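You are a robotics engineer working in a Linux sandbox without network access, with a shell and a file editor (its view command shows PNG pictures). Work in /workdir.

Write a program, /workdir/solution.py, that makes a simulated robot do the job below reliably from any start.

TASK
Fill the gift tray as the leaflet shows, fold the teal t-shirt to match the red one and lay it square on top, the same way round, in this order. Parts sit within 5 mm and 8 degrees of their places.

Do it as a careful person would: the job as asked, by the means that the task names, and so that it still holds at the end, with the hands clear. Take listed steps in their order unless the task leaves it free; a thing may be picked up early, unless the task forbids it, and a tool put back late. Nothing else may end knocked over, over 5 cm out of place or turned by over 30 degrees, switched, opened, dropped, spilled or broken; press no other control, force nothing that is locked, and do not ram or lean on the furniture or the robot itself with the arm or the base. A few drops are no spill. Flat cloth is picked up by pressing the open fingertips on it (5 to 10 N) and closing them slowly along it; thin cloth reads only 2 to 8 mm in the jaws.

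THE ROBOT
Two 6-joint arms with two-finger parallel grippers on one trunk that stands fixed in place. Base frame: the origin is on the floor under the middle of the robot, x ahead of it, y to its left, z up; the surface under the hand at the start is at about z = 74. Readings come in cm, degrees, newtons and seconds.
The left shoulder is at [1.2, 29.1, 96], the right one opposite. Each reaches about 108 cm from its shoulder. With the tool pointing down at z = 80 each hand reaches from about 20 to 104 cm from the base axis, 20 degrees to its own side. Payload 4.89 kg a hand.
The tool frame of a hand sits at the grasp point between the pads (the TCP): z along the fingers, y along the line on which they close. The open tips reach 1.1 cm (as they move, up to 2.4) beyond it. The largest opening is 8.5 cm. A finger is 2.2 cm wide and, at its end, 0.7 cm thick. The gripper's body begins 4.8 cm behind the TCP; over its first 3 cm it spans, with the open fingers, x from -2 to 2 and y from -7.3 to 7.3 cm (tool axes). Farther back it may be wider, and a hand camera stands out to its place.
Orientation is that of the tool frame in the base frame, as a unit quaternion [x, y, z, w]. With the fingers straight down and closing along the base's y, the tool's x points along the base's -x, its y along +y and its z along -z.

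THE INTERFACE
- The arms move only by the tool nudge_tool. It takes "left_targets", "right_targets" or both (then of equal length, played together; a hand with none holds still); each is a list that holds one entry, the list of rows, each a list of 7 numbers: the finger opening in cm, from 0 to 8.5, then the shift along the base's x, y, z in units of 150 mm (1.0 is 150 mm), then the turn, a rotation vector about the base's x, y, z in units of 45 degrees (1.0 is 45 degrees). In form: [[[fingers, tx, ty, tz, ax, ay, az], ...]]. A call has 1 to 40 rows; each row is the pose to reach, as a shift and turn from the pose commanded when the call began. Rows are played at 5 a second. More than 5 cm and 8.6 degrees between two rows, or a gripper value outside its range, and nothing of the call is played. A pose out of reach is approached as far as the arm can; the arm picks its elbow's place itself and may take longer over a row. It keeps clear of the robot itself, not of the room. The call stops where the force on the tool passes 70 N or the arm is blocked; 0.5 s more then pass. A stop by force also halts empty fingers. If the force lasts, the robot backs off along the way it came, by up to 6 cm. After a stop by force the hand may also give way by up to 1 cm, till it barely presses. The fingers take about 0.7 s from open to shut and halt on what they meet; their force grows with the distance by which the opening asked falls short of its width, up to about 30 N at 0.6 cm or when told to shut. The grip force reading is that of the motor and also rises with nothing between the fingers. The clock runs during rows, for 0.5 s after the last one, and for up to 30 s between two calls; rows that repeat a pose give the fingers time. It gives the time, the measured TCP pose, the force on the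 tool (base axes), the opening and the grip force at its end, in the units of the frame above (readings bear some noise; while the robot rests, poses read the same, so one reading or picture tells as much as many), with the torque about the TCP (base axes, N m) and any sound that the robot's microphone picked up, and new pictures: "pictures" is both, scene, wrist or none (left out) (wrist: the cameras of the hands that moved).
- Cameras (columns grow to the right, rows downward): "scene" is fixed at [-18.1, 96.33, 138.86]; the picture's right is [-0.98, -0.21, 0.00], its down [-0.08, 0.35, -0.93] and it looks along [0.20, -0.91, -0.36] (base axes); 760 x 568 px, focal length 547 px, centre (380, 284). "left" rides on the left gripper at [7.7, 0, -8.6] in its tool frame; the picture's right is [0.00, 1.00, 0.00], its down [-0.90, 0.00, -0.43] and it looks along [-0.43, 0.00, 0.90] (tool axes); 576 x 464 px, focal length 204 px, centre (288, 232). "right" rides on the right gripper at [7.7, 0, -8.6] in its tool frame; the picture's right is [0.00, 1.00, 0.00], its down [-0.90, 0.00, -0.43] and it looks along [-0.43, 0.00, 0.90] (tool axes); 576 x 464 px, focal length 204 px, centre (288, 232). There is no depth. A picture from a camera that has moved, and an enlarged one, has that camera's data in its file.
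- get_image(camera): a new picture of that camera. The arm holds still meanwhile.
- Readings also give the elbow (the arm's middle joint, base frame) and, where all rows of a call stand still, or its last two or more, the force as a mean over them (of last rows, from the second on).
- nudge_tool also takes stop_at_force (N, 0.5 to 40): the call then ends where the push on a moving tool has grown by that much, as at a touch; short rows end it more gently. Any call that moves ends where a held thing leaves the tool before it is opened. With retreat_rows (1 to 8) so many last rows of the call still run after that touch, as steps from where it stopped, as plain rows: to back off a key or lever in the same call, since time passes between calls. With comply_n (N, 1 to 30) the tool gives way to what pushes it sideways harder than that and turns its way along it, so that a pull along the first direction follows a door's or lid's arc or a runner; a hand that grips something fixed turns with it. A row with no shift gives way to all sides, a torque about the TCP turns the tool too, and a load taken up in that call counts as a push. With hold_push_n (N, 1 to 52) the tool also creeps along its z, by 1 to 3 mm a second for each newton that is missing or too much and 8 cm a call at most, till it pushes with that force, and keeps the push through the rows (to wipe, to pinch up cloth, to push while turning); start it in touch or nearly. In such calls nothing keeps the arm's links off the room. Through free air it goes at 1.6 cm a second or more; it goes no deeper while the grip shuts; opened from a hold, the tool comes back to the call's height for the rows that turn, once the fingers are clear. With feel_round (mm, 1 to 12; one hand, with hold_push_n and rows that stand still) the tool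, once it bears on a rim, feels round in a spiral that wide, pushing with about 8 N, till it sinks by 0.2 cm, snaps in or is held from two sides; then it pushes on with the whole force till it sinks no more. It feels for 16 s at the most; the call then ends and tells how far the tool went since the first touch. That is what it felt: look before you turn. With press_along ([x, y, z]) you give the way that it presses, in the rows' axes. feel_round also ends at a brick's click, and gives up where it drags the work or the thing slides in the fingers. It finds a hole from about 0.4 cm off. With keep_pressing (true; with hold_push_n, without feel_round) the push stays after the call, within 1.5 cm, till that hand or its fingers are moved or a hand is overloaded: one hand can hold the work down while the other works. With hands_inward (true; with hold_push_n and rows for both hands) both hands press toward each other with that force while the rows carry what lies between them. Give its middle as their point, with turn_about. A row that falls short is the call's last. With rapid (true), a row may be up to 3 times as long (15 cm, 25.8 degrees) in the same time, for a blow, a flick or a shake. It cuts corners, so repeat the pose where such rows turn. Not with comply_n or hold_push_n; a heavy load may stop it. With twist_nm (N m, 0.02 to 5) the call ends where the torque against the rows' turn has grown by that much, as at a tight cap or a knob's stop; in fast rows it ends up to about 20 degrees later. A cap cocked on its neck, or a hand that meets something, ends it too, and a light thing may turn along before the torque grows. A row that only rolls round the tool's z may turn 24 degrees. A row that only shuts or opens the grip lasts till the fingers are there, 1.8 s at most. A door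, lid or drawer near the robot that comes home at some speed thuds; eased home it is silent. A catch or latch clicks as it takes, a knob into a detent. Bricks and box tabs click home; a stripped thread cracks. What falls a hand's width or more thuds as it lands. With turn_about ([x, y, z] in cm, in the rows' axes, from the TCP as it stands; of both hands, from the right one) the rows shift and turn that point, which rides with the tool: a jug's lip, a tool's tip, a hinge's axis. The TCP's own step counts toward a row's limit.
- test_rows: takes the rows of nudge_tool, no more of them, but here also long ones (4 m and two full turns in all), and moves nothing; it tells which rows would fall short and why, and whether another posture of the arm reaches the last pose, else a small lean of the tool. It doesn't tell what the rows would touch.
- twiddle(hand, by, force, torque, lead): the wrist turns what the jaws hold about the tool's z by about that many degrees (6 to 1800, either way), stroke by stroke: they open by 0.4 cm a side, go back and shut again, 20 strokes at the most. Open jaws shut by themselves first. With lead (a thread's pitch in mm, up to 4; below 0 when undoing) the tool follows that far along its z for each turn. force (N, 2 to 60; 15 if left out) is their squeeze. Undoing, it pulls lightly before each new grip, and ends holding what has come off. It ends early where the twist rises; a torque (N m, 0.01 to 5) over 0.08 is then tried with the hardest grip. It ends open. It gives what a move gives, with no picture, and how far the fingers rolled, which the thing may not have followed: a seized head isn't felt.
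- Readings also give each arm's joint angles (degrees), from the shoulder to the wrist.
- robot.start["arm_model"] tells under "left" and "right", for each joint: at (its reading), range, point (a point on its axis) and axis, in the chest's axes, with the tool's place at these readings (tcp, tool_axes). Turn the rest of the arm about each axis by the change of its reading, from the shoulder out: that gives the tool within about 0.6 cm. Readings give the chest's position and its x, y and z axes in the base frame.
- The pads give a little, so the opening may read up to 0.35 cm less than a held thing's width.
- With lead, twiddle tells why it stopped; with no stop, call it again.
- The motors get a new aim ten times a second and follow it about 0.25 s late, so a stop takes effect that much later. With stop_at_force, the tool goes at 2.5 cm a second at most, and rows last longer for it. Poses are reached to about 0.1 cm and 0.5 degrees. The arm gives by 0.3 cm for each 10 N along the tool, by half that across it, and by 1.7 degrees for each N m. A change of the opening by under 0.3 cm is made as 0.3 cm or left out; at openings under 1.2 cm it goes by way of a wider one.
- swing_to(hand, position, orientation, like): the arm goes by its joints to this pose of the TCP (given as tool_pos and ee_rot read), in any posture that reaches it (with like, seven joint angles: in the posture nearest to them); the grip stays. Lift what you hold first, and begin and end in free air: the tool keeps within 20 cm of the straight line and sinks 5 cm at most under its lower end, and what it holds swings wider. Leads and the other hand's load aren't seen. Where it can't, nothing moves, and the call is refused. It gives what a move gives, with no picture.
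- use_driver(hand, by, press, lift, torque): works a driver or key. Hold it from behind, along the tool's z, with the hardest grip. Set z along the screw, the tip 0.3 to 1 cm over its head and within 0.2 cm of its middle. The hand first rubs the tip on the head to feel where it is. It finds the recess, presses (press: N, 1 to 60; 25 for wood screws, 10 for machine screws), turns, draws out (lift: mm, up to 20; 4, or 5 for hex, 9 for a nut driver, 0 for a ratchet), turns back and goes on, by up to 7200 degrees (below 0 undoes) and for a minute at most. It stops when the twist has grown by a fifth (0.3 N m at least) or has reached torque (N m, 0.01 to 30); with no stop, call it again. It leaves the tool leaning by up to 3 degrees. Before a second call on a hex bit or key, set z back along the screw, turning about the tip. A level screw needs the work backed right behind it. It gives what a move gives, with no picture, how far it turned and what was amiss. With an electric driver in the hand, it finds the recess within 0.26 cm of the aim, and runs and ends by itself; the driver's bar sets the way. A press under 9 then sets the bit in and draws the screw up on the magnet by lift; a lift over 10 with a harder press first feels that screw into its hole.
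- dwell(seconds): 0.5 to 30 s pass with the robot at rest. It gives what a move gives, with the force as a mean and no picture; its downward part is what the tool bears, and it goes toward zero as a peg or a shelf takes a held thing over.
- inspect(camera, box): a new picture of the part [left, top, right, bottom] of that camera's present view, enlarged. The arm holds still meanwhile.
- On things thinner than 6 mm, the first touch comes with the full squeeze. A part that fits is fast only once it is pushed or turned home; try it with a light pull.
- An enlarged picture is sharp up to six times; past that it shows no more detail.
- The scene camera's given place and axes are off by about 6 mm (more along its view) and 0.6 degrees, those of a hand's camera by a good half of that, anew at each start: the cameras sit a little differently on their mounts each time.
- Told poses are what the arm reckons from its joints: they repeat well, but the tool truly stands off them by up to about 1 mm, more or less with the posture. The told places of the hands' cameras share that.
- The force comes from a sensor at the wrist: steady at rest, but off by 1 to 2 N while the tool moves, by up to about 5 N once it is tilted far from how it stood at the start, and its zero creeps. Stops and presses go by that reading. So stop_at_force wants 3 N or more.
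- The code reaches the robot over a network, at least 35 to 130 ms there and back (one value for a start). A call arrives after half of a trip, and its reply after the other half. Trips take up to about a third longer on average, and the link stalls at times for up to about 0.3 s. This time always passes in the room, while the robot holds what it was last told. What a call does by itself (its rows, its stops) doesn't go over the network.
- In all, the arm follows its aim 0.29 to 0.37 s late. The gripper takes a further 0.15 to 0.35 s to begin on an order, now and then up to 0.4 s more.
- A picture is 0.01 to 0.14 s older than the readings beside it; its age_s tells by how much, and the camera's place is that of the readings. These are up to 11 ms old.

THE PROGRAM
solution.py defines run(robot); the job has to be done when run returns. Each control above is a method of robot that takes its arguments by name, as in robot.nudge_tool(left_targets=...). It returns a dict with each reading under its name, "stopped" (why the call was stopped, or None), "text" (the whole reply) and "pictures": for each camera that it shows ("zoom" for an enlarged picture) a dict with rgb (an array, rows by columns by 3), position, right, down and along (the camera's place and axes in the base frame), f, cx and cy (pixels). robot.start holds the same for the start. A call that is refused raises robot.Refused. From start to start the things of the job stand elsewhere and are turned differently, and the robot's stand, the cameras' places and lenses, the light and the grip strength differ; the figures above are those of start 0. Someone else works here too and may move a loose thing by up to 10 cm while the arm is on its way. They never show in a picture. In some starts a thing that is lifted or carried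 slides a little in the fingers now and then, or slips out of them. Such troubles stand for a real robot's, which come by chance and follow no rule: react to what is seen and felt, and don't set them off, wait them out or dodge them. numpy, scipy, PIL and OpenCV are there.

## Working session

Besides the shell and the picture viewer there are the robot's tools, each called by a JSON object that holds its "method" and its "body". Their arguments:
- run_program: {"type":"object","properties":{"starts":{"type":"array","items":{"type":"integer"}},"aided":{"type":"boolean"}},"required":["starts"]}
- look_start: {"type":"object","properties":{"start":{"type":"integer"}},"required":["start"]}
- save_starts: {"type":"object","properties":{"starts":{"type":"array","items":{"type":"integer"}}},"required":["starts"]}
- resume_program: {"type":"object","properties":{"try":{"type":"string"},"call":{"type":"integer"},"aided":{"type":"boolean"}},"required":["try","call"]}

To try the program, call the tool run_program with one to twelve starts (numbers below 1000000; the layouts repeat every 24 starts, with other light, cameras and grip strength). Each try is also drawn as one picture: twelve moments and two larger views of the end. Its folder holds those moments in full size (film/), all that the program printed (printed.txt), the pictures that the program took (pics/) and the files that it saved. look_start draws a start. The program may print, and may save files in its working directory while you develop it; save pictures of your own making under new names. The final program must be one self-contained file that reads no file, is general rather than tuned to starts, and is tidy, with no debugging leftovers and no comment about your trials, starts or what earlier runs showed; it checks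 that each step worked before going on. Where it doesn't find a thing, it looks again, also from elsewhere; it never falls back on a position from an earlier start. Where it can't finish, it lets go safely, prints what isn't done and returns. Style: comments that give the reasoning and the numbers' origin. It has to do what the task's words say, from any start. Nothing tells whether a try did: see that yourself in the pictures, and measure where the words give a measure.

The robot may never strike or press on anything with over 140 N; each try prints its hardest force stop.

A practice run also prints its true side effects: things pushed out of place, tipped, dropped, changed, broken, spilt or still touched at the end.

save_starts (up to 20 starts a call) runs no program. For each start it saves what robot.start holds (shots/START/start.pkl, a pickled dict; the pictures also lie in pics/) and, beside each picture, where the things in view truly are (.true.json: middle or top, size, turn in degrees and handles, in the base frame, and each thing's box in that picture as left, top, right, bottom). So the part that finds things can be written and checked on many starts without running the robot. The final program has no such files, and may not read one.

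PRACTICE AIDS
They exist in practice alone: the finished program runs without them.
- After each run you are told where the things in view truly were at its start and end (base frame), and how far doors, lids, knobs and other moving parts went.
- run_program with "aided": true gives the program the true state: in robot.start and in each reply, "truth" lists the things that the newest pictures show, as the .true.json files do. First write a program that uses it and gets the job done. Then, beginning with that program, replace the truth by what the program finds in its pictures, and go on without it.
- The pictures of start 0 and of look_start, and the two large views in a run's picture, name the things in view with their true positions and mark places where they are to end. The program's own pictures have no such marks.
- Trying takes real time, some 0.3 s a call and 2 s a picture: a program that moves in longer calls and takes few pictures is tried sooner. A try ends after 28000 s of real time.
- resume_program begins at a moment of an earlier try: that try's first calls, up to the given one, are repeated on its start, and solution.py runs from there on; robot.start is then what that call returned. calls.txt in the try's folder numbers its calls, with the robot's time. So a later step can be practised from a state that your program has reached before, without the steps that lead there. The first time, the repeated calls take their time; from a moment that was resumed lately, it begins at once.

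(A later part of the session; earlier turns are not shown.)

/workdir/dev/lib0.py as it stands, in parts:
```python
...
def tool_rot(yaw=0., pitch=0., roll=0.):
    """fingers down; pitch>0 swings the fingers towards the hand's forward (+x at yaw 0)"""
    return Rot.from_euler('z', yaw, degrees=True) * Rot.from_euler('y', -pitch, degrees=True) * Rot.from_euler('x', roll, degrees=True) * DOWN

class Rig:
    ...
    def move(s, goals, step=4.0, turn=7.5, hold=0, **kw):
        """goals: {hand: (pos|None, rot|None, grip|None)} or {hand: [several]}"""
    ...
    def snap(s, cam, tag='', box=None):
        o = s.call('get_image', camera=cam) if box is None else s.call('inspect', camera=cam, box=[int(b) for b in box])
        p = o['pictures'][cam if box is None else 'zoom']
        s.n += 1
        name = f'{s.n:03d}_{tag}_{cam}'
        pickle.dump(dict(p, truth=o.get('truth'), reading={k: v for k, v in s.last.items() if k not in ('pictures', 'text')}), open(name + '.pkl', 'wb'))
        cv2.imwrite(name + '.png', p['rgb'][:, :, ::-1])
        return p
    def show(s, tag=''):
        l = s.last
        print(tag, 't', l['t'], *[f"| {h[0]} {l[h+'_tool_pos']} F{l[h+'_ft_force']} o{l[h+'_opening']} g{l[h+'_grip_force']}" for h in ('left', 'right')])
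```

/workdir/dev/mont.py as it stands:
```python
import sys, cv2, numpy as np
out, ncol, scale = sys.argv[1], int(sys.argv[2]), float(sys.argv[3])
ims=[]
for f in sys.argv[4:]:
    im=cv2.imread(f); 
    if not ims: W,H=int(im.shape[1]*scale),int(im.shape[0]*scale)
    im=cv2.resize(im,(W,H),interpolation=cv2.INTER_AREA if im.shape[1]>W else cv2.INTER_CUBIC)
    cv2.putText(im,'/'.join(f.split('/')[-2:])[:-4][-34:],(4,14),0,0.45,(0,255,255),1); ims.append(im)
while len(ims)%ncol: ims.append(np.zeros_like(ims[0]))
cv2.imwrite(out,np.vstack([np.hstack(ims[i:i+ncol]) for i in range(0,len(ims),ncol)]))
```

{"method": "run_program", "body": {"starts": [3,4,6], "aided": true}}

```text
start 3: the program ran to its end; ended at 3 s after 8 calls; force stops 0; side effects: none; picture: runs/005_start3/film.png
truly, at the start (base frame, cm): gift bracelet middle [94.2, -33.2, 74.9], turned 57.0 degrees; coiled leather strap middle [78.3, -33.8, 75.1], turned -122.0 degrees; gift bracelet middle [79.1, -20.8, 74.9], turned -15.0 degrees; coin purse middle [83.7, -7.5, 74.9], turned 80.0 degrees; coin purse middle [68.2, -20.7, 74.9], turned 111.0 degrees; teal t-shirt middle [97.4, -18.6, 77.0], its own corners (two of the hem, then the upper outer ends) [[94.3, -16.7, 74.1], [96.5, -11.3, 74.2], [93.8, -14.5, 76.3], [100.7, -19.4, 74.1]], the middle of its top edge [102.1, -13.2, 74.3], 21% lying open; card gift tray middle [88.5, -53.0, 76.2], turned -90.0 degrees
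truly, at the end (base frame, cm): gift bracelet middle [94.2, -33.2, 74.9], turned 57.0 degrees; coiled leather strap middle [78.3, -33.8, 75.1], turned -122.0 degrees; gift bracelet middle [79.1, -20.8, 74.9], turned -15.0 degrees; coin purse middle [83.7, -7.5, 74.9], turned 80.0 degrees; coin purse middle [68.2, -20.7, 74.9], turned 111.0 degrees; teal t-shirt middle [97.4, -18.6, 77.0], its own corners (two of the hem, then the upper outer ends) [[94.3, -16.7, 74.1], [96.5, -11.3, 74.2], [93.8, -14.5, 76.3], [100.7, -19.4, 74.1]], the middle of its top edge [102.1, -13.2, 74.3], 21% lying open; folded red t-shirt middle [94.0, -52.9, 75.4], turned -90.0 degrees; card gift tray middle [88.5, -53.0, 76.2], turned -90.0 degrees; ribbon reel middle [94.0, -79.0, 75.2], turned -90.0 degrees; leaflet middle [119.9, -52.0, 87.3], turned -90.0 degrees; ribbon reel middle [101.2, -79.0, 75.2], turned -90.0 degrees; ribbon reel middle [108.4, -79.0, 75.2], turned -90.0 degrees; ribbon reel middle [97.0, -85.6, 75.2], turned -90.0 degrees; ribbon reel middle [104.2, -85.6, 75.2], turned -90.0 degrees
_force: [2.7, 0.2, -1.6]
right_mean force: [3.14, 0.24, -1.58]
right_ft_torque: [-0.11, 0.21, -0.05]
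right_opening: 8.53
right_grip_force: 0.0
right_joint angles: [-23.8, 32.1, 0.0, 84.6, 159.1, 73.3, -17.3]
right_elbow: [27.0, -50.49, 131.99]
right joints allow a turn about the tool's z of: [190.0, -150.0]
chest position: [0.02, -0.01, 96.0]
chest axes: [[1.0, 0.0, 0.0], [0.0, 1.0, 0.0], [0.0, 0.0, 1.0]]
[{'name': 'gift bracelet', 'centre': [94.2, -33.2, 74.9], 'size': [5.3, 5.3, 1.8], 'yaw': 57.0, 'tilt': 0, 'foot_top_z': [74.0, 75.8]}, {'name': 'coiled leather strap', 'centre': [78.3, -33.8, 75.1], 'size': [5.2, 4.9, 2.2], 'yaw': -122.0, 'tilt': 0, 'foot_top_z': [74.0, 76.2]}, {'name': 'gift bracelet', 'centre': [79.1, -20.8, 74.9], 'size': [5.3, 5.3, 1.8], 'yaw': -15.0, 'tilt': 0, 'foot_top_z': [74.0, 75.8]}, {'name': 'coin purse', 'centre': [83.7, -7.5, 74.9], 'size': [5.6, 3.8, 1.9], 'yaw': 80.0, 'tilt': 0, 'foot_top_z': [74.0, 75.9]}, {'name': 'coin purse', 'centre': [68.2, -20.7, 74.9], 'size': [5.6, 3.8, 1.9], 'yaw': 111.0, 'tilt': 0, 'foot_top_z': [74.0, 75.9]}, {'name': 'teal t-shirt', 'centre': [97.4, -18.6, 77.0], 'corners': [[89.6, -24.9, 77.5], [103.9, -26.2, 79.0], [103.2, -7.2, 75.8], [87.9, -13.2, 74.2]], 'top_z': 81.8, 'own_corners': [[94.3, -16.7, 74.1], [96.5, -11.3, 74.2], [93.8, -14.5, 76.3], [100.7, -19.4, 74.1]], 'lies_open': 0.21, 'neck': [102.1, -13.2, 74.3]}, {'name': 'folded red t-shirt', 'centre': [94.0, -52.9, 75.4], 'size': [18.9, 22.9, 2.1], 'yaw': -90.0, 'tilt': 0, 'foot_top_z': [74.4, 76.5]}, {'name': 'card gift tray', 'centre': [88.5, -53.0, 76.2], 'size': [25.0, 38.5, 4.5], 'yaw': -90.0, 'tilt': 0, 'foot_top_z': [74.0, 78.5]}, {'name': 'ribbon reel', 'centre': [94.0, -79.0, 75.2], 'size': [5.6, 5.6, 2.4], 'yaw': -90.0, 'tilt': 0, 'foot_top_z': [74.0, 76.4]}, {'name': 'leaflet', 'centre': [119.9, -52.0, 87.3], 'size': [42.0, 19.3, 26.5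], 'yaw': -90.0, 'tilt': 0, 'foot_top_z': [74.0, 100.5]}, {'name': 'ribbon reel', 'centre': [101.2, -79.0, 75.2], 'size': [5.6, 5.6, 2.4], 'yaw': -90.0, 'tilt': 0, 'foot_top_z': [74.0, 76.4]}, {'name': 'ribbon reel', 'centre': [108.4, -79.0, 75.2], 'size': [5.6, 5.6, 2.4], 'yaw': -90.0, 'tilt': 0, 'foot_top_z': [74.0, 76.4]}, {'name': 'ribbon reel', 'centre': [97.0, -85.6, 75.2], 'size': [5.6, 5.6, 2.4], 'yaw': -90.0, 'tilt': 0, 'foot_top_z': [74.0, 76.4]}, {'name': 'ribbon reel', 'centre': [104.2, -85.6, 75.2], 'size': [5.6, 5.6, 2.4], 'yaw': -90.0, 'tilt': 0, 'foot_top_z': [74.0, 76.4]}]

start 4: the program ran to its end; ended at 4 s after 8 calls; force stops 0; side effects: none; picture: runs/005_start4/film.png
truly, at the start (base frame, cm): gift bracelet middle [68.5, -37.9, 74.9], turned -41.0 degrees; coiled leather strap middle [85.2, -37.1, 75.1], turned 3.0 degrees; gift bracelet middle [70.7, -18.3, 74.9], turned 51.0 degrees; coin purse middle [72.8, -28.2, 74.9], turned -158.0 degrees; coin purse middle [73.7, -2.8, 74.9], turned -17.0 degrees; teal t-shirt middle [92.9, -22.1, 77.0], its own corners (two of the hem, then the upper outer ends) [[89.3, -21.5, 74.1], [89.3, -15.7, 74.2], [88.0, -19.7, 76.3], [96.3, -21.6, 74.1]], the middle of its top edge [95.2, -15.3, 74.3], 21% lying open; card gift tray middle [83.5, -58.0, 76.2], turned -90.0 degrees
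truly, at the end (base frame, cm): gift bracelet middle [68.5, -37.9, 74.9], turned -41.0 degrees; coiled leather strap middle [85.2, -37.1, 75.1], turned 3.0 degrees; gift bracelet middle [70.7, -18.3, 74.9], turned 51.0 degrees; coin purse middle [72.8, -28.2, 74.9], turned -158.0 degrees; coin purse middle [73.7, -2.8, 74.9], turned -17.0 degrees; teal t-shirt middle [92.9, -22.1, 77.0], its own corners (two of the hem, then the upper outer ends) [[89.3, -21.5, 74.1], [89.3, -15.7, 74.2], [88.0, -19.7, 76.3], [96.3, -21.6, 74.1]], the middle of its top edge [95.2, -15.3, 74.3], 21% lying open; folded red t-shirt middle [89.0, -57.9, 75.4], turned -90.0 degrees; card gift tray middle [83.5, -58.0, 76.2], turned -90.0 degrees; leaflet middle [114.2, -50.6, 87.3], turned -91.0 degrees; ribbon reel middle [89.0, -84.0, 75.2], turned -90.0 degrees; ribbon reel middle [96.2, -84.0, 75.2], turned -90.0 degrees; ribbon reel middle [103.4, -84.0, 75.2], turned -90.0 degrees
, 0.51, -0.06]
left_ft_torque: [-0.06, 0.08, 0.0]
left_opening: 8.53
left_grip_force: 0.2
left_joint angles: [23.7, 16.0, 0.0, 85.1, 101.2, 90.0, 23.7]
left_elbow: [16.5, 36.6, 136.82]
right_tool_pos: [87.99, -55.98, 104.01]
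right_ee_rot: [-0.001, 0.924, -0.002, 0.384]
right_ft_force: [0.2, -1.1, 0.0]
right_mean force: [1.55, -1.3, 0.45]
right_ft_torque: [0.12, 0.02, 0.18]
right_opening: 8.53
right_grip_force: 0.1
right_joint angles: [-23.8, 32.1, 0.0, 84.7, 159.4, 73.5, -17.4]
right_elbow: [26.99, -50.49, 132.0]
right joints allow a turn about the tool's z of: [190.0, -150.0]
chest position: [0.02, 0.0, 96.01]
chest axes: [[1.0, 0.0, 0.0], [0.0, 1.0, 0.0], [0.0, 0.0, 1.0]]
[{'name': 'gift bracelet', 'centre': [68.5, -37.9, 74.9], 'size': [5.3, 5.3, 1.8], 'yaw': -41.0, 'tilt': 0, 'foot_top_z': [74.0, 75.8]}, {'name': 'coiled leather strap', 'centre': [85.2, -37.1, 75.1], 'size': [5.2, 4.9, 2.2], 'yaw': 3.0, 'tilt': 0, 'foot_top_z': [74.0, 76.2]}, {'name': 'gift bracelet', 'centre': [70.7, -18.3, 74.9], 'size': [5.3, 5.3, 1.8], 'yaw': 51.0, 'tilt': 0, 'foot_top_z': [74.0, 75.8]}, {'name': 'coin purse', 'centre': [72.8, -28.2, 74.9], 'size': [5.6, 3.8, 1.9], 'yaw': -158.0, 'tilt': 0, 'foot_top_z': [74.0, 75.9]}, {'name': 'coin purse', 'centre': [73.7, -2.8, 74.9], 'size': [5.6, 3.8, 1.9], 'yaw': -17.0, 'tilt': 0, 'foot_top_z': [74.0, 75.9]}, {'name': 'teal t-shirt', 'centre': [92.9, -22.1, 77.0], 'corners': [[88.2, -30.9, 77.5], [101.9, -26.6, 78.9], [93.9, -9.3, 75.8], [82.1, -20.8, 74.2]], 'top_z': 81.8, 'own_corners': [[89.3, -21.5, 74.1], [89.3, -15.7, 74.2], [88.0, -19.7, 76.3], [96.3, -21.6, 74.1]], 'lies_open': 0.21, 'neck': [95.2, -15.3, 74.3]}, {'name': 'folded red t-shirt', 'centre': [89.0, -57.9, 75.4], 'size': [18.9, 22.9, 2.1], 'yaw': -90.0, 'tilt': 0, 'foot_top_z': [74.4, 76.5]}, {'name': 'card gift tray', 'centre': [83.5, -58.0, 76.2], 'size': [25.0, 38.5, 4.5], 'yaw': -90.0, 'tilt': 0, 'foot_top_z': [74.0, 78.5]}, {'name': 'leaflet', 'centre': [114.2, -50.6, 87.3], 'size': [42.0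, 19.3, 26.5], 'yaw': -91.0, 'tilt': 0, 'foot_top_z': [74.0, 100.5]}, {'name': 'ribbon reel', 'centre': [89.0, -84.0, 75.2], 'size': [5.6, 5.6, 2.4], 'yaw': -90.0, 'tilt': 0, 'foot_top_z': [74.0, 76.4]}, {'name': 'ribbon reel', 'centre': [96.2, -84.0, 75.2], 'size': [5.6, 5.6, 2.4], 'yaw': -90.0, 'tilt': 0, 'foot_top_z': [74.0, 76.4]}, {'name': 'ribbon reel', 'centre': [103.4, -84.0, 75.2], 'size': [5.6, 5.6, 2.4], 'yaw': -90.0, 'tilt': 0, 'foot_top_z': [74.0, 76.4]}]

start 6: the program ran to its end; ended at 4 s after 8 calls; force stops 0; side effects: none; picture: runs/005_start6/film.png
truly, at the start (base frame, cm): gift bracelet middle [72.8, -30.0, 74.9], turned -19.0 degrees; coiled leather strap middle [83.8, -32.7, 75.1], turned 80.0 degrees; gift bracelet middle [76.8, -8.3, 74.9], turned 91.0 degrees; coin purse middle [71.2, -21.3, 74.9], turned 78.0 degrees; coin purse middle [78.9, 6.4, 74.9], turned 154.0 degrees; teal t-shirt middle [94.6, -11.1, 77.0], its own corners (two of the hem, then the upper outer ends) [[91.6, -8.9, 74.1], [94.3, -3.7, 74.2], [91.4, -6.6, 76.3], [97.8, -12.1, 74.1]], the middle of its top edge [99.7, -6.1, 74.3], 21% lying open; card gift tray middle [88.5, -53.0, 76.2], turned -90.0 degrees
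truly, at the end (base frame, cm): gift bracelet middle [72.8, -30.0, 74.9], turned -19.0 degrees; coiled leather strap middle [83.8, -32.7, 75.1], turned 80.0 degrees; gift bracelet middle [76.8, -8.3, 74.9], turned 91.0 degrees; coin purse middle [71.2, -21.3, 74.9], turned 78.0 degrees; coin purse middle [78.9, 6.4, 74.9], turned 154.0 degrees; teal t-shirt middle [94.6, -11.1, 77.0], its own corners (two of the hem, then the upper outer ends) [[91.6, -8.9, 74.1], [94.3, -3.7, 74.2], [91.4, -6.6, 76.3], [97.8, -12.1, 74.1]], the middle of its top edge [99.7, -6.1, 74.3], 21% lying open; folded red t-shirt middle [94.0, -52.9, 75.4], turned -90.0 degrees; card gift tray middle [88.5, -53.0, 76.2], turned -90.0 degrees; ribbon reel middle [94.0, -79.0, 75.2], turned -90.0 degrees; leaflet middle [119.9, -52.0, 87.3], turned -90.0 degrees; ribbon reel middle [101.2, -79.0, 75.2], turned -90.0 degrees; ribbon reel middle [108.4, -79.0, 75.2], turned -90.0 degrees; ribbon reel middle [97.0, -85.6, 75.2], turned -90.0 degrees; ribbon reel middle [104.2, -85.6, 75.2], turned -90.0 degrees
]
right_ft_force: [-1.3, -1.6, -0.9]
right_mean force: [-0.76, -1.86, -0.76]
right_ft_torque: [0.13, -0.2, 0.19]
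right_opening: 8.51
right_grip_force: 0.0
right_joint angles: [-23.8, 32.2, 0.0, 84.4, 159.0, 73.4, -17.5]
right_elbow: [27.01, -50.5, 132.0]
right joints allow a turn about the tool's z of: [190.0, -150.0]
chest position: [-0.01, 0.0, 95.99]
chest axes: [[1.0, 0.0, 0.0], [0.0, 1.0, 0.0], [0.0, 0.0, 1.0]]
[{'name': 'gift bracelet', 'centre': [72.8, -30.0, 74.9], 'size': [5.3, 5.3, 1.8], 'yaw': -19.0, 'tilt': 0, 'foot_top_z': [74.0, 75.8]}, {'name': 'coiled leather strap', 'centre': [83.8, -32.7, 75.1], 'size': [5.2, 4.9, 2.2], 'yaw': 80.0, 'tilt': 0, 'foot_top_z': [74.0, 76.2]}, {'name': 'gift bracelet', 'centre': [76.8, -8.3, 74.9], 'size': [5.3, 5.3, 1.8], 'yaw': 91.0, 'tilt': 0, 'foot_top_z': [74.0, 75.8]}, {'name': 'coin purse', 'centre': [71.2, -21.3, 74.9], 'size': [5.6, 3.8, 1.9], 'yaw': 78.0, 'tilt': 0, 'foot_top_z': [74.0, 75.9]}, {'name': 'coin purse', 'centre': [78.9, 6.4, 74.9], 'size': [5.6, 3.8, 1.9], 'yaw': 154.0, 'tilt': 0, 'foot_top_z': [74.0, 75.9]}, {'name': 'teal t-shirt', 'centre': [94.6, -11.1, 77.0], 'corners': [[86.4, -16.7, 77.5], [100.5, -19.1, 78.9], [101.3, -0.1, 75.8], [85.6, -4.9, 74.2]], 'top_z': 81.8, 'own_corners': [[91.6, -8.9, 74.1], [94.3, -3.7, 74.2], [91.4, -6.6, 76.3], [97.8, -12.1, 74.1]], 'lies_open': 0.21, 'neck': [99.7, -6.1, 74.3]}, {'name': 'folded red t-shirt', 'centre': [94.0, -52.9, 75.4], 'size': [18.9, 22.9, 2.1], 'yaw': -90.0, 'tilt': 0, 'foot_top_z': [74.4, 76.5]}, {'name': 'card gift tray', 'centre': [88.5, -53.0, 76.2], 'size': [25.0, 38.5, 4.5], 'yaw': -90.0, 'tilt': 0, 'foot_top_z': [74.0, 78.5]}, {'name': 'ribbon reel', 'centre': [94.0, -79.0, 75.2], 'size': [5.6, 5.6, 2.4], 'yaw': -90.0, 'tilt': 0, 'foot_top_z': [74.0, 76.4]}, {'name': 'leaflet', 'centre': [119.9, -52.0, 87.3], 'size': [42.0, 19.3, 26.5], 'yaw': -90.0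, 'tilt': 0, 'foot_top_z': [74.0, 100.5]}, {'name': 'ribbon reel', 'centre': [101.2, -79.0, 75.2], 'size': [5.6, 5.6, 2.4], 'yaw': -90.0, 'tilt': 0, 'foot_top_z': [74.0, 76.4]}, {'name': 'ribbon reel', 'centre': [108.4, -79.0, 75.2], 'size': [5.6, 5.6, 2.4], 'yaw': -90.0, 'tilt': 0, 'foot_top_z': [74.0, 76.4]}, {'name': 'ribbon reel', 'centre': [97.0, -85.6, 75.2], 'size': [5.6, 5.6, 2.4], 'yaw': -90.0, 'tilt': 0, 'foot_top_z': [74.0, 76.4]}, {'name': 'ribbon reel', 'centre': [104.2, -85.6, 75.2], 'size': [5.6, 5.6, 2.4], 'yaw': -90.0, 'tilt': 0, 'foot_top_z': [74.0, 76.4]}]
```

```bash
cd /workdir; cat > tmp/x.py <<'E'
import cv2, numpy as np, glob
rows=[]
for s in (3,4,6):
    r=[]
    for t in ('above','s2','s3'):
        im=cv2.imread(glob.glob(f'runs/005_start{s}/*_{t}_right.png')[0])[::-1,::-1].astype(float)
        w=np.percentile(im.reshape(-1,3),80,axis=0)
        r.append(np.clip(im/w*220,0,255).astype(np.uint8))
    rows.append(np.hstack(r))
cv2.imwrite('tmp/m.png',np.vstack(rows))
E
python3 tmp/x.py
```

```text
(no output)
```

View /workdir/tmp/m.png

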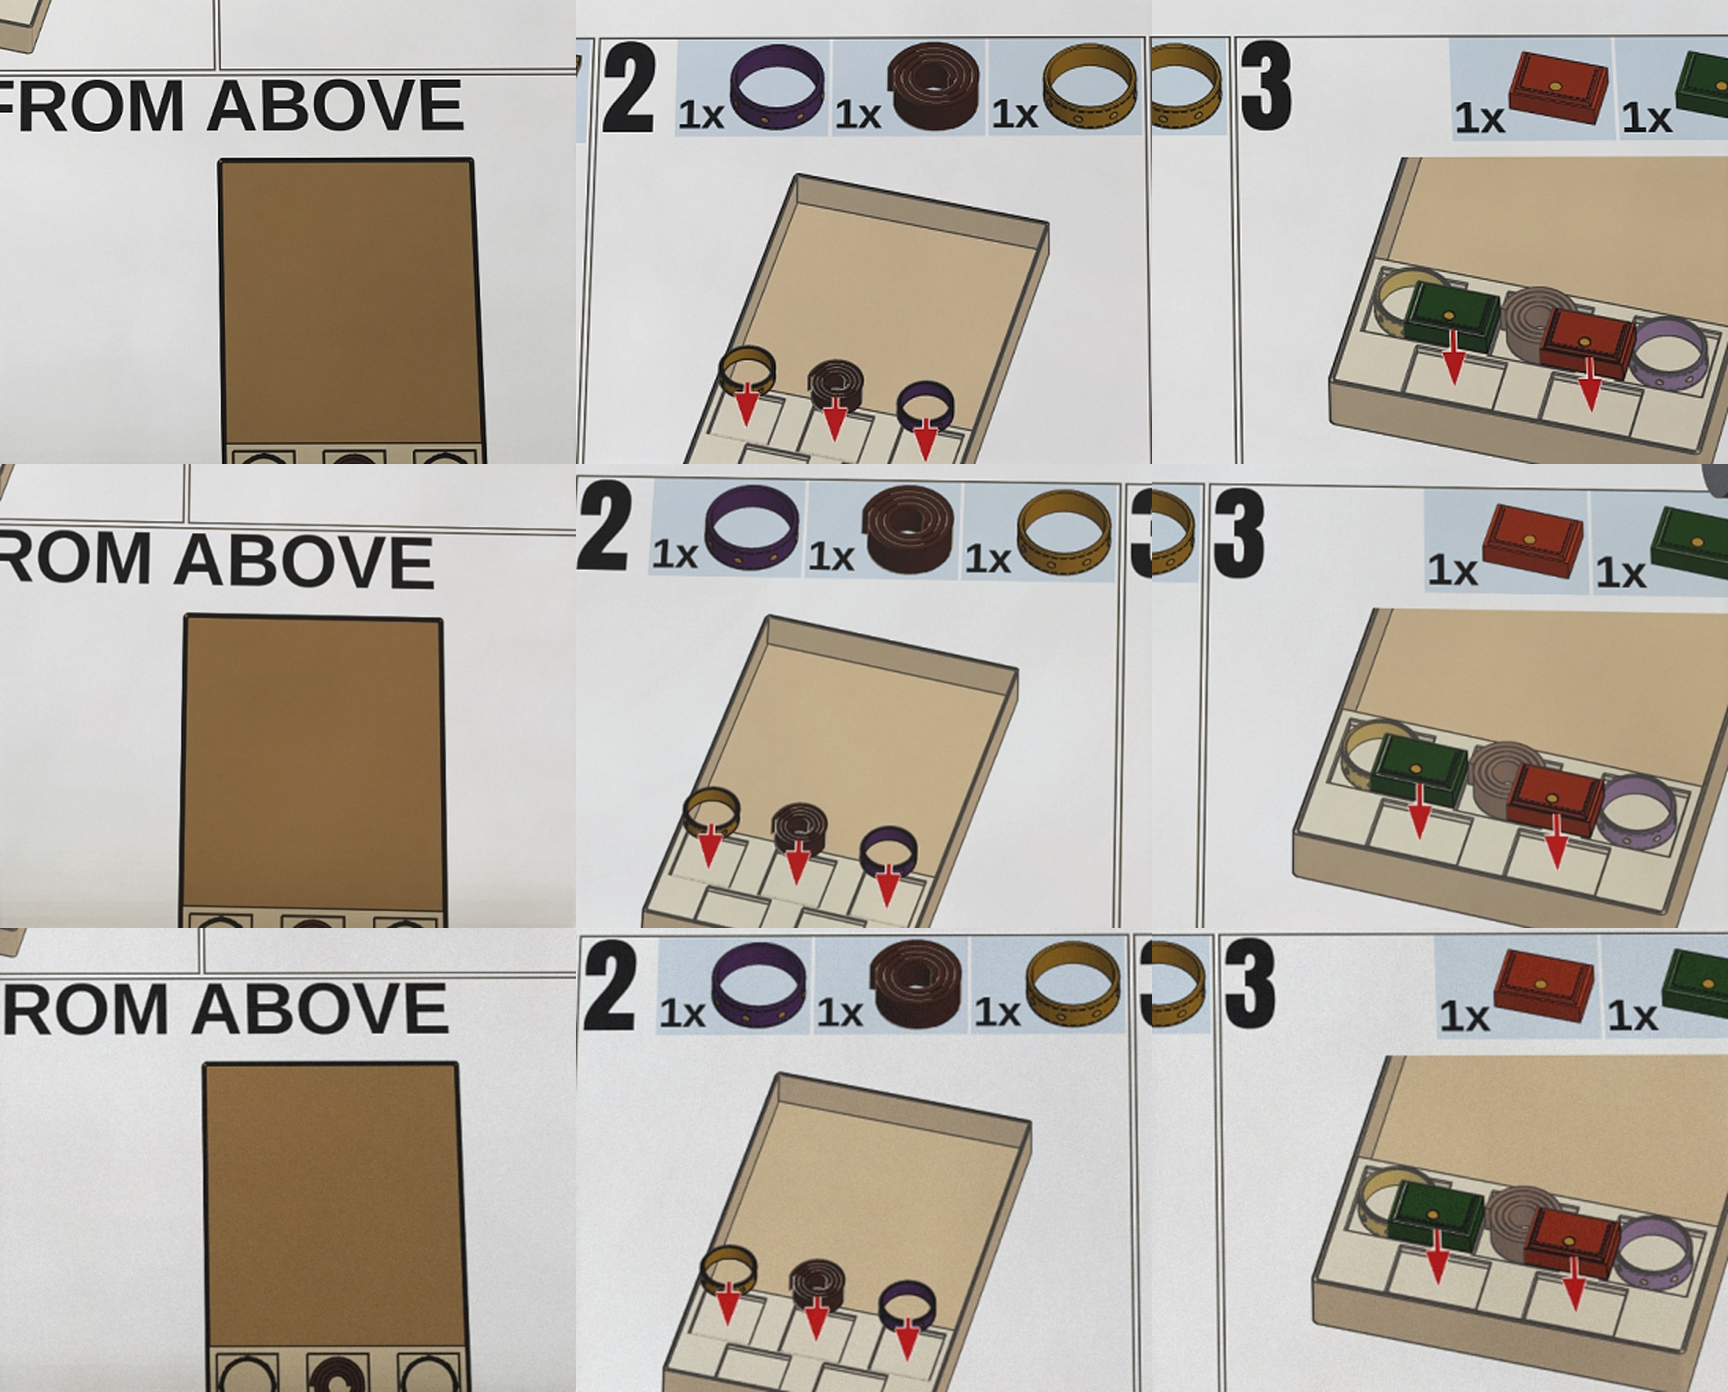

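View /workdir/runs/005_start4/film.png

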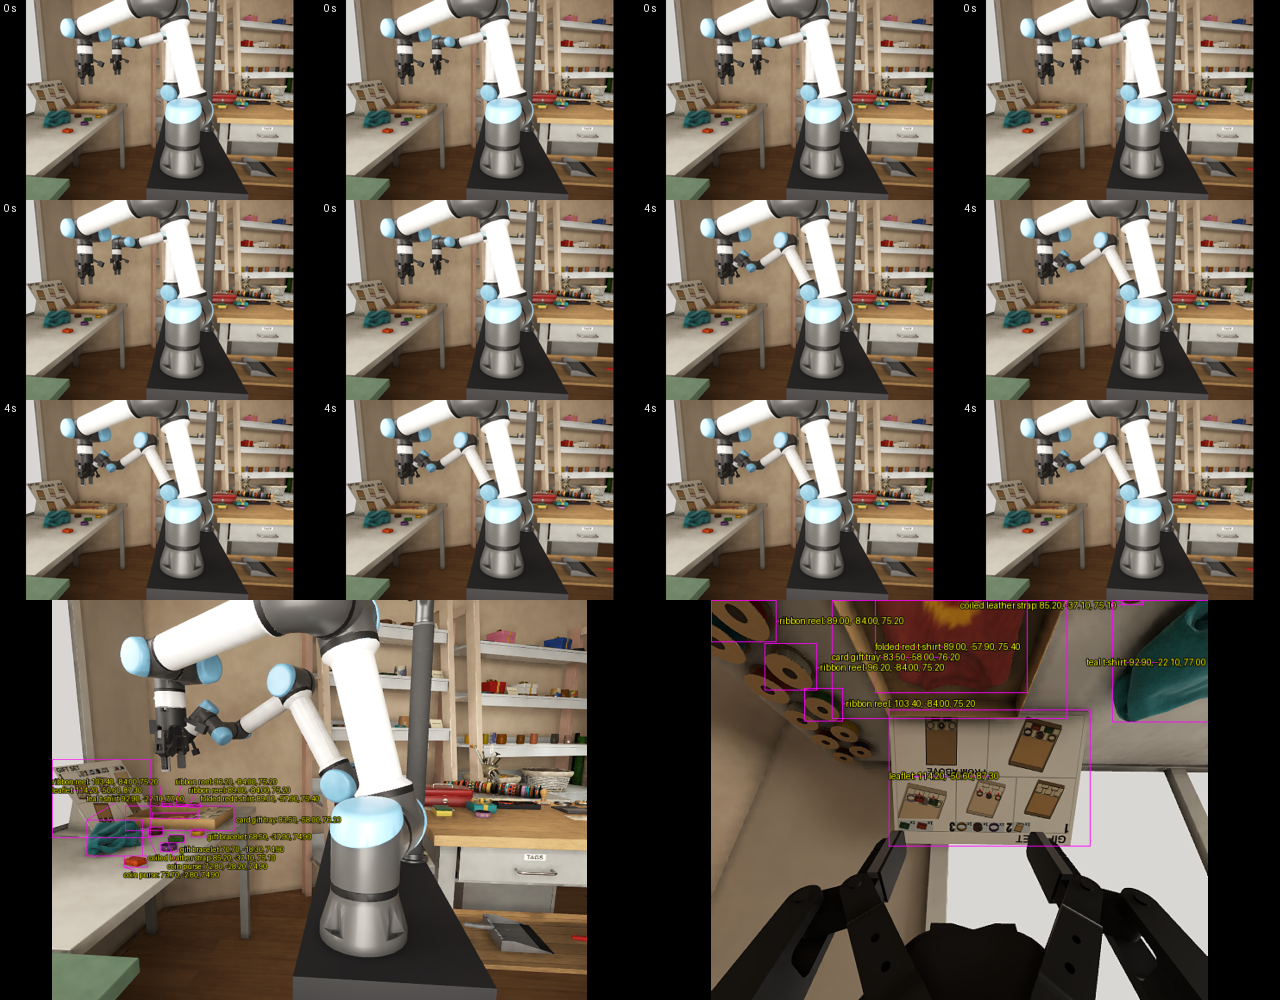

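```bash
cd /workdir; cat >> dev/lib0.py <<'E'
def proj(p, X):
    d = np.atleast_2d(X) - p['position']
    z = d @ p['along']
    return np.stack([p['cx'] + p['f'] * (d @ p['right']) / z, p['cy'] + p['f'] * (d @ p['down']) / z], -1)
def zoom_at(g, cam, p, X, w, tag):
    u = proj(p, X)[0]; d = (np.array(X) - p['position']) @ p['along']; r = w / d * p['f']
    return g.snap(cam, tag, [u[0] - r, u[1] - r * .8, u[0] + r, u[1] + r * .8])
import builtins
def print(*a):
    with open('log.txt', 'a') as f: builtins.print(*a, file=f)
E
cat > dev/e3.py <<'E'
def run(robot):
    g = Rig(robot)
    parts = [t for t in robot.start['truth'] if t['name'] in ('gift bracelet', 'coiled leather strap', 'coin purse')]
    o = g.move({'right': ([88, -56, 102], tool_rot(0, 40), None), 'left': ([70, 35, 105], None, None)}, hold=2); g.show()
    p = g.snap('right', 'leaf')
    L = [t for t in g.last.get('truth', []) if t['name'] == 'leaflet']
    c = np.array(L[0]['centre'])
    g.move({'right': ([c[0] - 19, c[1] - 2, 95], tool_rot(0, 45), None)}, hold=2); g.show()
    p = g.snap('right', 'leaf')
    def z(tag, dy, dz, w): zoom_at(g, 'right', p, c + [dz * np.tan(np.radians(36)), dy, dz], w, tag)
    z('above', -10, -11, 4.5); z('iso', 10, -10, 6)
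    g.move({'right': ([80, -50, 100], tool_rot(0, 0), None)})
    for t in parts:
        c = np.array(t['centre'])
        g.move({'right': ([c[0] + 1, c[1], 85], tool_rot(0, 0), None)}, hold=2)
        p = g.snap('right', 'part'); zoom_at(g, 'right', p, c, 4.5, f"z{t['name'][-5:]}{t['yaw']:.0f}")
        g.move({'right': ([c[0] + 1, c[1], 92], tool_rot(0, 0), None)})
E
cat dev/lib0.py dev/e3.py > solution.py
```

```text
(no output)
```

{"method": "run_program", "body": {"starts": [0], "aided": true}}

```text
start 0: the program ran to its end; ended at 23 s after 27 calls; force stops 0; side effects: none; picture: runs/006_start0/film.png
truly, at the start (base frame, cm): gift bracelet middle [82.8, -37.7, 74.9], turned 4.0 degrees; coiled leather strap middle [73.6, -28.7, 75.1], turned -12.0 degrees; gift bracelet middle [65.6, -22.0, 74.9], turned 4.0 degrees; coin purse middle [66.9, -12.6, 74.9], turned 79.0 degrees; coin purse middle [66.8, 1.8, 74.9], turned -89.0 degrees; teal t-shirt middle [90.9, -16.9, 77.0], its own corners (two of the hem, then the upper outer ends) [[87.3, -17.2, 74.1], [85.7, -11.6, 74.2], [85.6, -15.7, 76.3], [94.0, -15.4, 74.1]], the middle of its top edge [91.3, -9.7, 74.3], 21% lying open; card gift tray middle [83.5, -58.0, 76.2], turned -90.0 degrees
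truly, at the end (base frame, cm): gift bracelet middle [82.8, -37.7, 74.9], turned 4.0 degrees; coiled leather strap middle [73.6, -28.7, 75.1], turned -12.0 degrees; gift bracelet middle [65.6, -22.0, 74.9], turned 4.0 degrees; coin purse middle [66.9, -12.6, 74.9], turned 79.0 degrees; coin purse middle [66.8, 1.8, 74.9], turned -89.0 degrees; teal t-shirt middle [90.9, -16.9, 77.0], its own corners (two of the hem, then the upper outer ends) [[87.3, -17.2, 74.1], [85.7, -11.6, 74.2], [85.6, -15.7, 76.3], [94.0, -15.4, 74.1]], the middle of its top edge [91.3, -9.7, 74.3], 21% lying open
```

```bash
cd /workdir; cat runs/006_start0/log.txt; cat > tmp/x.py <<'E'
import cv2, numpy as np, glob
fs=sorted(glob.glob('runs/006_start0/*_above_*.png')+glob.glob('runs/006_start0/*_iso_*.png')+glob.glob('runs/006_start0/0*_z*.png'))
r=[]
for f in fs:
    im=cv2.imread(f)[::-1,::-1].astype(float)
    w=np.percentile(im.reshape(-1,3),90,axis=0)
    im=(np.clip(im/w,0,1)**0.7*240).astype(np.uint8).copy(); cv2.putText(im,f[16:],(4,14),0,0.5,(0,0,255),1); r.append(cv2.resize(im,(432,348),interpolation=cv2.INTER_AREA))
while len(r)%4: r.append(r[0]*0)
cv2.imwrite('tmp/m.png',np.vstack([np.hstack(r[i:i+4]) for i in range(0,len(r),4)]))
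E
python3 tmp/x.py
```

```text
 t 2.9 | l [70.01, 35.03, 105.01] F[1.1, -0.2, -0.1] o8.5 g0.0 | r [87.97, -55.97, 102.03] F[-0.9, 0.1, 0.6] o8.5 g0.1
 t 4.7 | l [70.02, 35.04, 105.02] F[0.3, -0.6, 0.1] o8.5 g0.1 | r [95.92, -59.03, 94.96] F[-1.6, -0.1, 0.2] o8.5 g0.1
```

View /workdir/tmp/m.png

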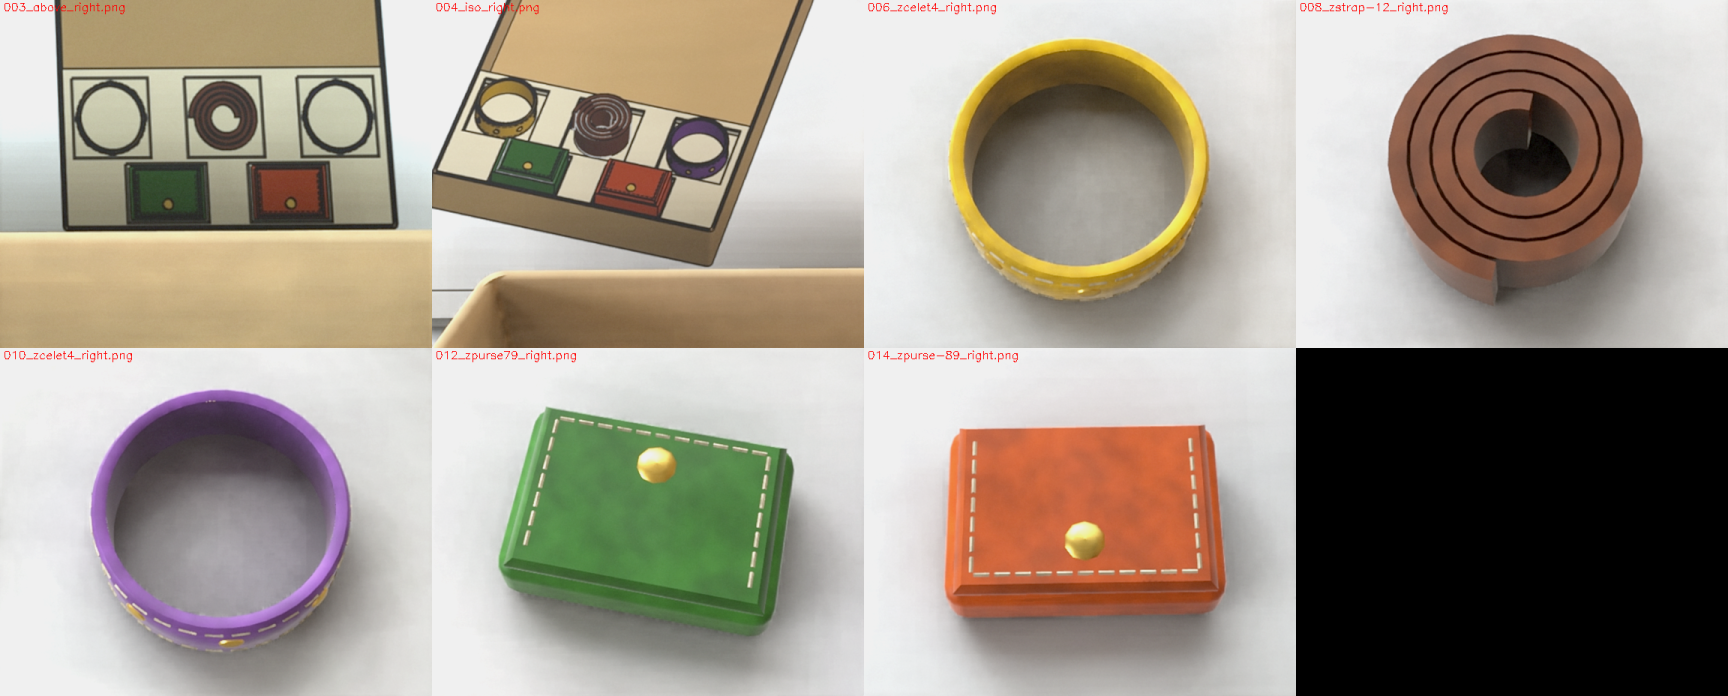

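```bash
cd /workdir; cat > dev/kin.py <<'E'
import numpy as np, pickle
from scipy.spatial.transform import Rotation as Rot
class Arm:
    def __init__(s, m, chest):
        k = [0, 1, 3, 4, 5, 6]
        s.q0 = np.array(m['at'])[k]; s.P = np.array(m['point'])[k] + chest; s.A = np.array(m['axis'])[k]
        s.A /= np.linalg.norm(s.A, axis=1)[:, None]
        s.lim = np.array(m['range'])[k]; s.tcp = np.array(m['tcp']) + chest
        s.R = Rot.from_matrix(np.array(m['tool_axes']).T).as_matrix()
    def fk(s, q):
        R = np.eye(3); t = np.zeros(3); P = []; A = []
        for p, a, d in zip(s.P, s.A, np.radians(q - s.q0)):
            P.append(R @ p + t); A.append(R @ a)
            K = np.array([[0, -a[2], a[1]], [a[2], 0, -a[0]], [-a[1], a[0], 0]])
            r = np.eye(3) + np.sin(d) * K + (1 - np.cos(d)) * K @ K
            t = t + R @ (p - r @ p); R = R @ r
        return R @ s.tcp + t, R @ s.R, np.array(P), np.array(A)
    def ik(s, p, R, q=None):
        q = s.q0.copy() if q is None else np.array(q, float)
        for i in range(60):
            x, Rc, P, A = s.fk(q)
            e = np.r_[p - x, 30 * Rot.from_matrix(R @ Rc.T).as_rotvec()]
            if np.linalg.norm(e) < .05: return q, 0.
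            J = np.vstack([np.cross(A, x - P).T, 30 * A.T])
            dq = np.degrees(J.T @ np.linalg.solve(J @ J.T + 1.0 * np.eye(6), e))
            q = np.clip(q + dq * min(1, 20 / np.abs(dq).max()), s.lim[:, 0], s.lim[:, 1])
        return q, np.linalg.norm(e)
def arms():
    st = pickle.load(open('/workdir/shots/0/start.pkl', 'rb'))
    return {h: Arm(st['arm_model'][h], np.array(st['chest position'])) for h in ('left', 'right')}
E
cat > tmp/x.py <<'E'
import sys; sys.path.insert(0,'dev')
from kin import *; from lib0 import tool_rot, proj
import cv2
A=arms()
for z in (75,90,105,120,135):
  for pitch in (0,20,45,90):
    out=[]
    for y in (-60,-40,-20,-10,0,10,20):
        q=None;best=None
        for x in range(56,135,2):
            q,e=A['right'].ik(np.array([x,y,z]),tool_rot(0,pitch).as_matrix(),q)
            if e<.1 and q[2]>12: best=x
            elif best: break
        out.append(best)
    print(z,pitch,out)
# table outline from the start pictures
for s in (0,1,3,4,12,19,20):
    st=pickle.load(open(f'shots/{s}/start.pkl','rb')); p=st['pictures']['left']
    g=p['rgb'].astype(float); col=g[:,270:300].mean(1); 
    v=np.argmax(np.diff(col[:260,2])); d=p['along']+(v+1-p['cy'])/p['f']*p['down']; print(s,(p['position']+d*(74-p['position'][2])/d[2]).round(1))
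p=pickle.load(open('runs/004_start0/005_table_left.pkl','rb'))
for u,v in [(474,114),(430,310),(288,357),(288,114)]:
    d=p['along']+(v-p['cy'])/p['f']*p['down']+(u-p['cx'])/p['f']*p['right']; print((p['position']+d*(74-p['position'][2])/d[2]).round(1))
E
python3 tmp/x.py
cat > dev/e4.py <<'E'
def shirt(g):
    for t in g.last.get('truth') or []:
        if t['name'] == 'teal t-shirt': return t
def run(robot):
    g = Rig(robot); T = [time.time()]
    def tick(tag):
        T.append(time.time()); g.show(f'{tag} real {T[-1]-T[-2]:.1f}')
    t = shirt(g); c = np.array(t['centre'])
    R = tool_rot(0, 15)
    g.move({'right': ([c[0], c[1], 90], R, 8.5), 'left': ([75, 35, 105], None, None)}); tick('above')
    g.move({'right': ([c[0], c[1], 76], R, 8.5)}, step=2, stop_at_force=6); tick('down')
    g.move({'right': (None, None, 0)}, hold=2); tick('shut')
    g.snap('right', 'grip')
    g.move({'right': [([c[0] - 3, c[1], 95], R, 0), ([82, 0, 130], tool_rot(0, 60), 0)]}, step=3, hold=3); tick('lift')
    g.snap('scene', 'lift'); print(shirt(g))
    g.move({'left': ([70, 45, 110], tool_rot(-80, 45), None)}); tick('leftlook')
    g.snap('left', 'lift'); print(shirt(g))
    g.snap('right', 'lift')
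    g.move({'right': [([95, 10, 110], tool_rot(0, 40), 0), ([75, -25, 80], tool_rot(0, 0), 0)]}, step=3, hold=1); tick('lay')
    g.move({'right': [(None, None, 8.5), ([75, -25, 110], None, 8.5)]}); tick('open')
    g.snap('right', 'lay'); print(shirt(g))
E
cat dev/lib0.py dev/e4.py > solution.py
```

```text
75 0 [96, 98, 94, 92, 88, 82, 74]
75 20 [104, 104, 102, 100, 94, 88, 82]
75 45 [110, 110, 108, 104, 100, 94, 86]
75 90 [104, 106, 102, 98, 92, 86, 74]
90 0 [94, 96, 92, 90, 84, 78, 70]
90 20 [102, 104, 102, 98, 94, 88, 80]
90 45 [110, 112, 108, 106, 102, 96, 88]
90 90 [108, 110, 106, 104, 98, 92, 82]
105 0 [88, 90, 88, 84, 80, 72, 64]
105 20 [98, 100, 98, 94, 90, 82, 74]
105 45 [108, 110, 106, 104, 98, 92, 84]
105 90 [110, 112, 108, 106, 100, 94, 84]
120 0 [80, 82, 78, 74, 70, 62, None]
120 20 [90, 92, 90, 86, 80, 74, 62]
120 45 [102, 104, 102, 98, 92, 86, 76]
120 90 [108, 110, 108, 104, 98, 92, 82]
135 0 [64, 68, 64, 58, None, None, None]
135 20 [78, 80, 76, 72, 66, 56, None]
135 45 [94, 96, 92, 88, 82, 74, 62]
135 90 [104, 106, 104, 100, 94, 86, 76]
0 [59.6  6.  74. ]
1 [63.5  0.2 74. ]
3 [64.2  5.7 74. ]
4 [59.2  5.5 74. ]
12 [59.1  1.3 74. ]
19 [60.1  9.6 74. ]
20 [64.   3.9 74. ]
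[59.8 43.  74. ]
[107.8  44.5  74. ]
[125.2   5.2  74. ]
[59.7  5.2 74. ]
```

{"method": "run_program", "body": {"starts": [0], "aided": true}}

```text
start 0: the program ran to its end; ended at 29 s after 12 calls; force stops 0; side effects: none; picture: runs/007_start0/film.png
truly, at the start (base frame, cm): gift bracelet middle [82.8, -37.7, 74.9], turned 4.0 degrees; coiled leather strap middle [73.6, -28.7, 75.1], turned -12.0 degrees; gift bracelet middle [65.6, -22.0, 74.9], turned 4.0 degrees; coin purse middle [66.9, -12.6, 74.9], turned 79.0 degrees; coin purse middle [66.8, 1.8, 74.9], turned -89.0 degrees; teal t-shirt middle [90.9, -16.9, 77.0], its own corners (two of the hem, then the upper outer ends) [[87.3, -17.2, 74.1], [85.7, -11.6, 74.2], [85.6, -15.7, 76.3], [94.0, -15.4, 74.1]], the middle of its top edge [91.3, -9.7, 74.3], 21% lying open; card gift tray middle [83.5, -58.0, 76.2], turned -90.0 degrees
truly, at the end (base frame, cm): gift bracelet middle [82.8, -37.7, 74.9], turned 4.0 degrees; coiled leather strap middle [73.6, -28.7, 75.1], turned -12.0 degrees; gift bracelet middle [65.6, -22.0, 74.9], turned 4.0 degrees; coin purse middle [66.9, -12.6, 74.9], turned 79.0 degrees; coin purse middle [66.8, 1.8, 74.9], turned -89.0 degrees; teal t-shirt middle [94.6, 9.6, 76.4], its own corners (two of the hem, then the upper outer ends) [[87.7, 6.2, 74.2], [88.0, 9.1, 74.3], [88.6, 10.5, 77.5], [94.7, 7.0, 74.1]], the middle of its top edge [94.4, 13.4, 74.2], 21% lying open
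```

```bash
cd /workdir; cat runs/007_start0/log.txt; cat runs/007_start0/calls.txt; cd runs/007_start0;  python3 ../../dev/mont.py ../../tmp/m.png 3 0.8 0*.png
```

```text
above real 3.4 t 3.2 | l [75.01, 35.05, 105.01] F[0.9, -0.5, 0.2] o8.5 g0.0 | r [90.84, -16.89, 90.01] F[-0.3, -0.1, 0.2] o8.5 g0.1
  stopped: stopped in row 8 (right hand): the force on the tool changed by as much as was asked; the commanded pose now lies on the row's line, as far along as the tool got
down real 63.1 t 9.5 | l [74.99, 35.05, 105.03] F[0.7, -0.3, 0.1] o8.5 g0.0 | r [90.98, -16.92, 77.09] F[-0.4, -0.2, 3.9] o8.54 g0.3
shut real 160.6 t 14.1 | l [74.92, 35.06, 105.05] F[0.9, -0.2, 0.3] o8.5 g0.0 | r [91.04, -16.9, 77.93] F[-0.9, -2.4, 17.0] o1.64 g27.4
lift real 150.6 t 19.5 | l [74.97, 35.05, 105.01] F[0.6, -0.8, 0.1] o8.5 g0.1 | r [81.91, -0.04, 129.09] F[-1.4, 0.2, 0.0] o1.52 g23.5
{'name': 'teal t-shirt', 'centre': [85.9, -0.2, 124.3], 'corners': [[85.1, -6.7, 122.3], [94.7, -1.7, 121.6], [85.7, 7.1, 120.5], [77.8, -0.7, 123.1]], 'top_z': 133.6, 'own_corners': [[86.5, -2.2, 107.8], [83.0, 1.3, 120.2], [79.9, 0.3, 122.8], [89.4, 1.0, 119.3]], 'lies_open': 0.11, 'neck': [88.1, 2.5, 124.4]}
leftlook real 68.0 t 22.8 | l [70.05, 45.01, 110.01] F[1.5, -0.2, -1.2] o8.5 g0.0 | r [81.93, 0.0, 129.07] F[-1.2, 0.4, 0.3] o1.52 g23.8
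{'name': 'teal t-shirt', 'centre': [86.0, -0.1, 124.3], 'corners': [[85.1, -6.7, 122.2], [94.7, -1.7, 121.5], [85.6, 7.3, 120.5], [77.8, -0.6, 123.1]], 'top_z': 133.5, 'own_corners': [[86.6, -2.1, 107.8], [83.1, 1.4, 120.2], [79.9, 0.3, 122.8], [89.4, 1.0, 119.3]], 'lies_open': 0.11, 'neck': [88.1, 2.6, 124.4]}
lay real 56.9 t 25.2 | l [70.01, 45.01, 110.03] F[1.5, -0.2, -0.9] o8.5 g0.1 | r [92.01, 7.71, 114.13] F[-0.8, -0.1, 0.4] o1.52 g23.8
open real 43.5 t 29.3 | l [70.02, 44.97, 110.02] F[0.9, 0.3, -1.0] o8.5 g0.2 | r [74.9, -24.99, 110.01] F[-1.7, 0.3, 0.6] o8.5 g0.1
{'name': 'teal t-shirt', 'centre': [94.6, 9.6, 76.4], 'corners': [[101.4, 3.0, 74.4], [104.7, 10.9, 75.9], [90.1, 19.2, 75.1], [83.8, 5.2, 74.2]], 'top_z': 81.4, 'own_corners': [[87.7, 6.2, 74.2], [88.0, 9.1, 74.3], [88.6, 10.5, 77.5], [94.7, 7.0, 74.1]], 'lies_open': 0.21, 'neck': [94.4, 13.4, 74.2]}
1 3.2 s nudge_tool
2 9.5 s nudge_tool
3 14.1 s nudge_tool
4 14.2 s get_image
5 19.5 s nudge_tool
6 19.5 s get_image
7 22.8 s nudge_tool
8 22.8 s get_image
9 22.9 s get_image
10 25.2 s nudge_tool
11 29.3 s nudge_tool
12 29.3 s get_image
```

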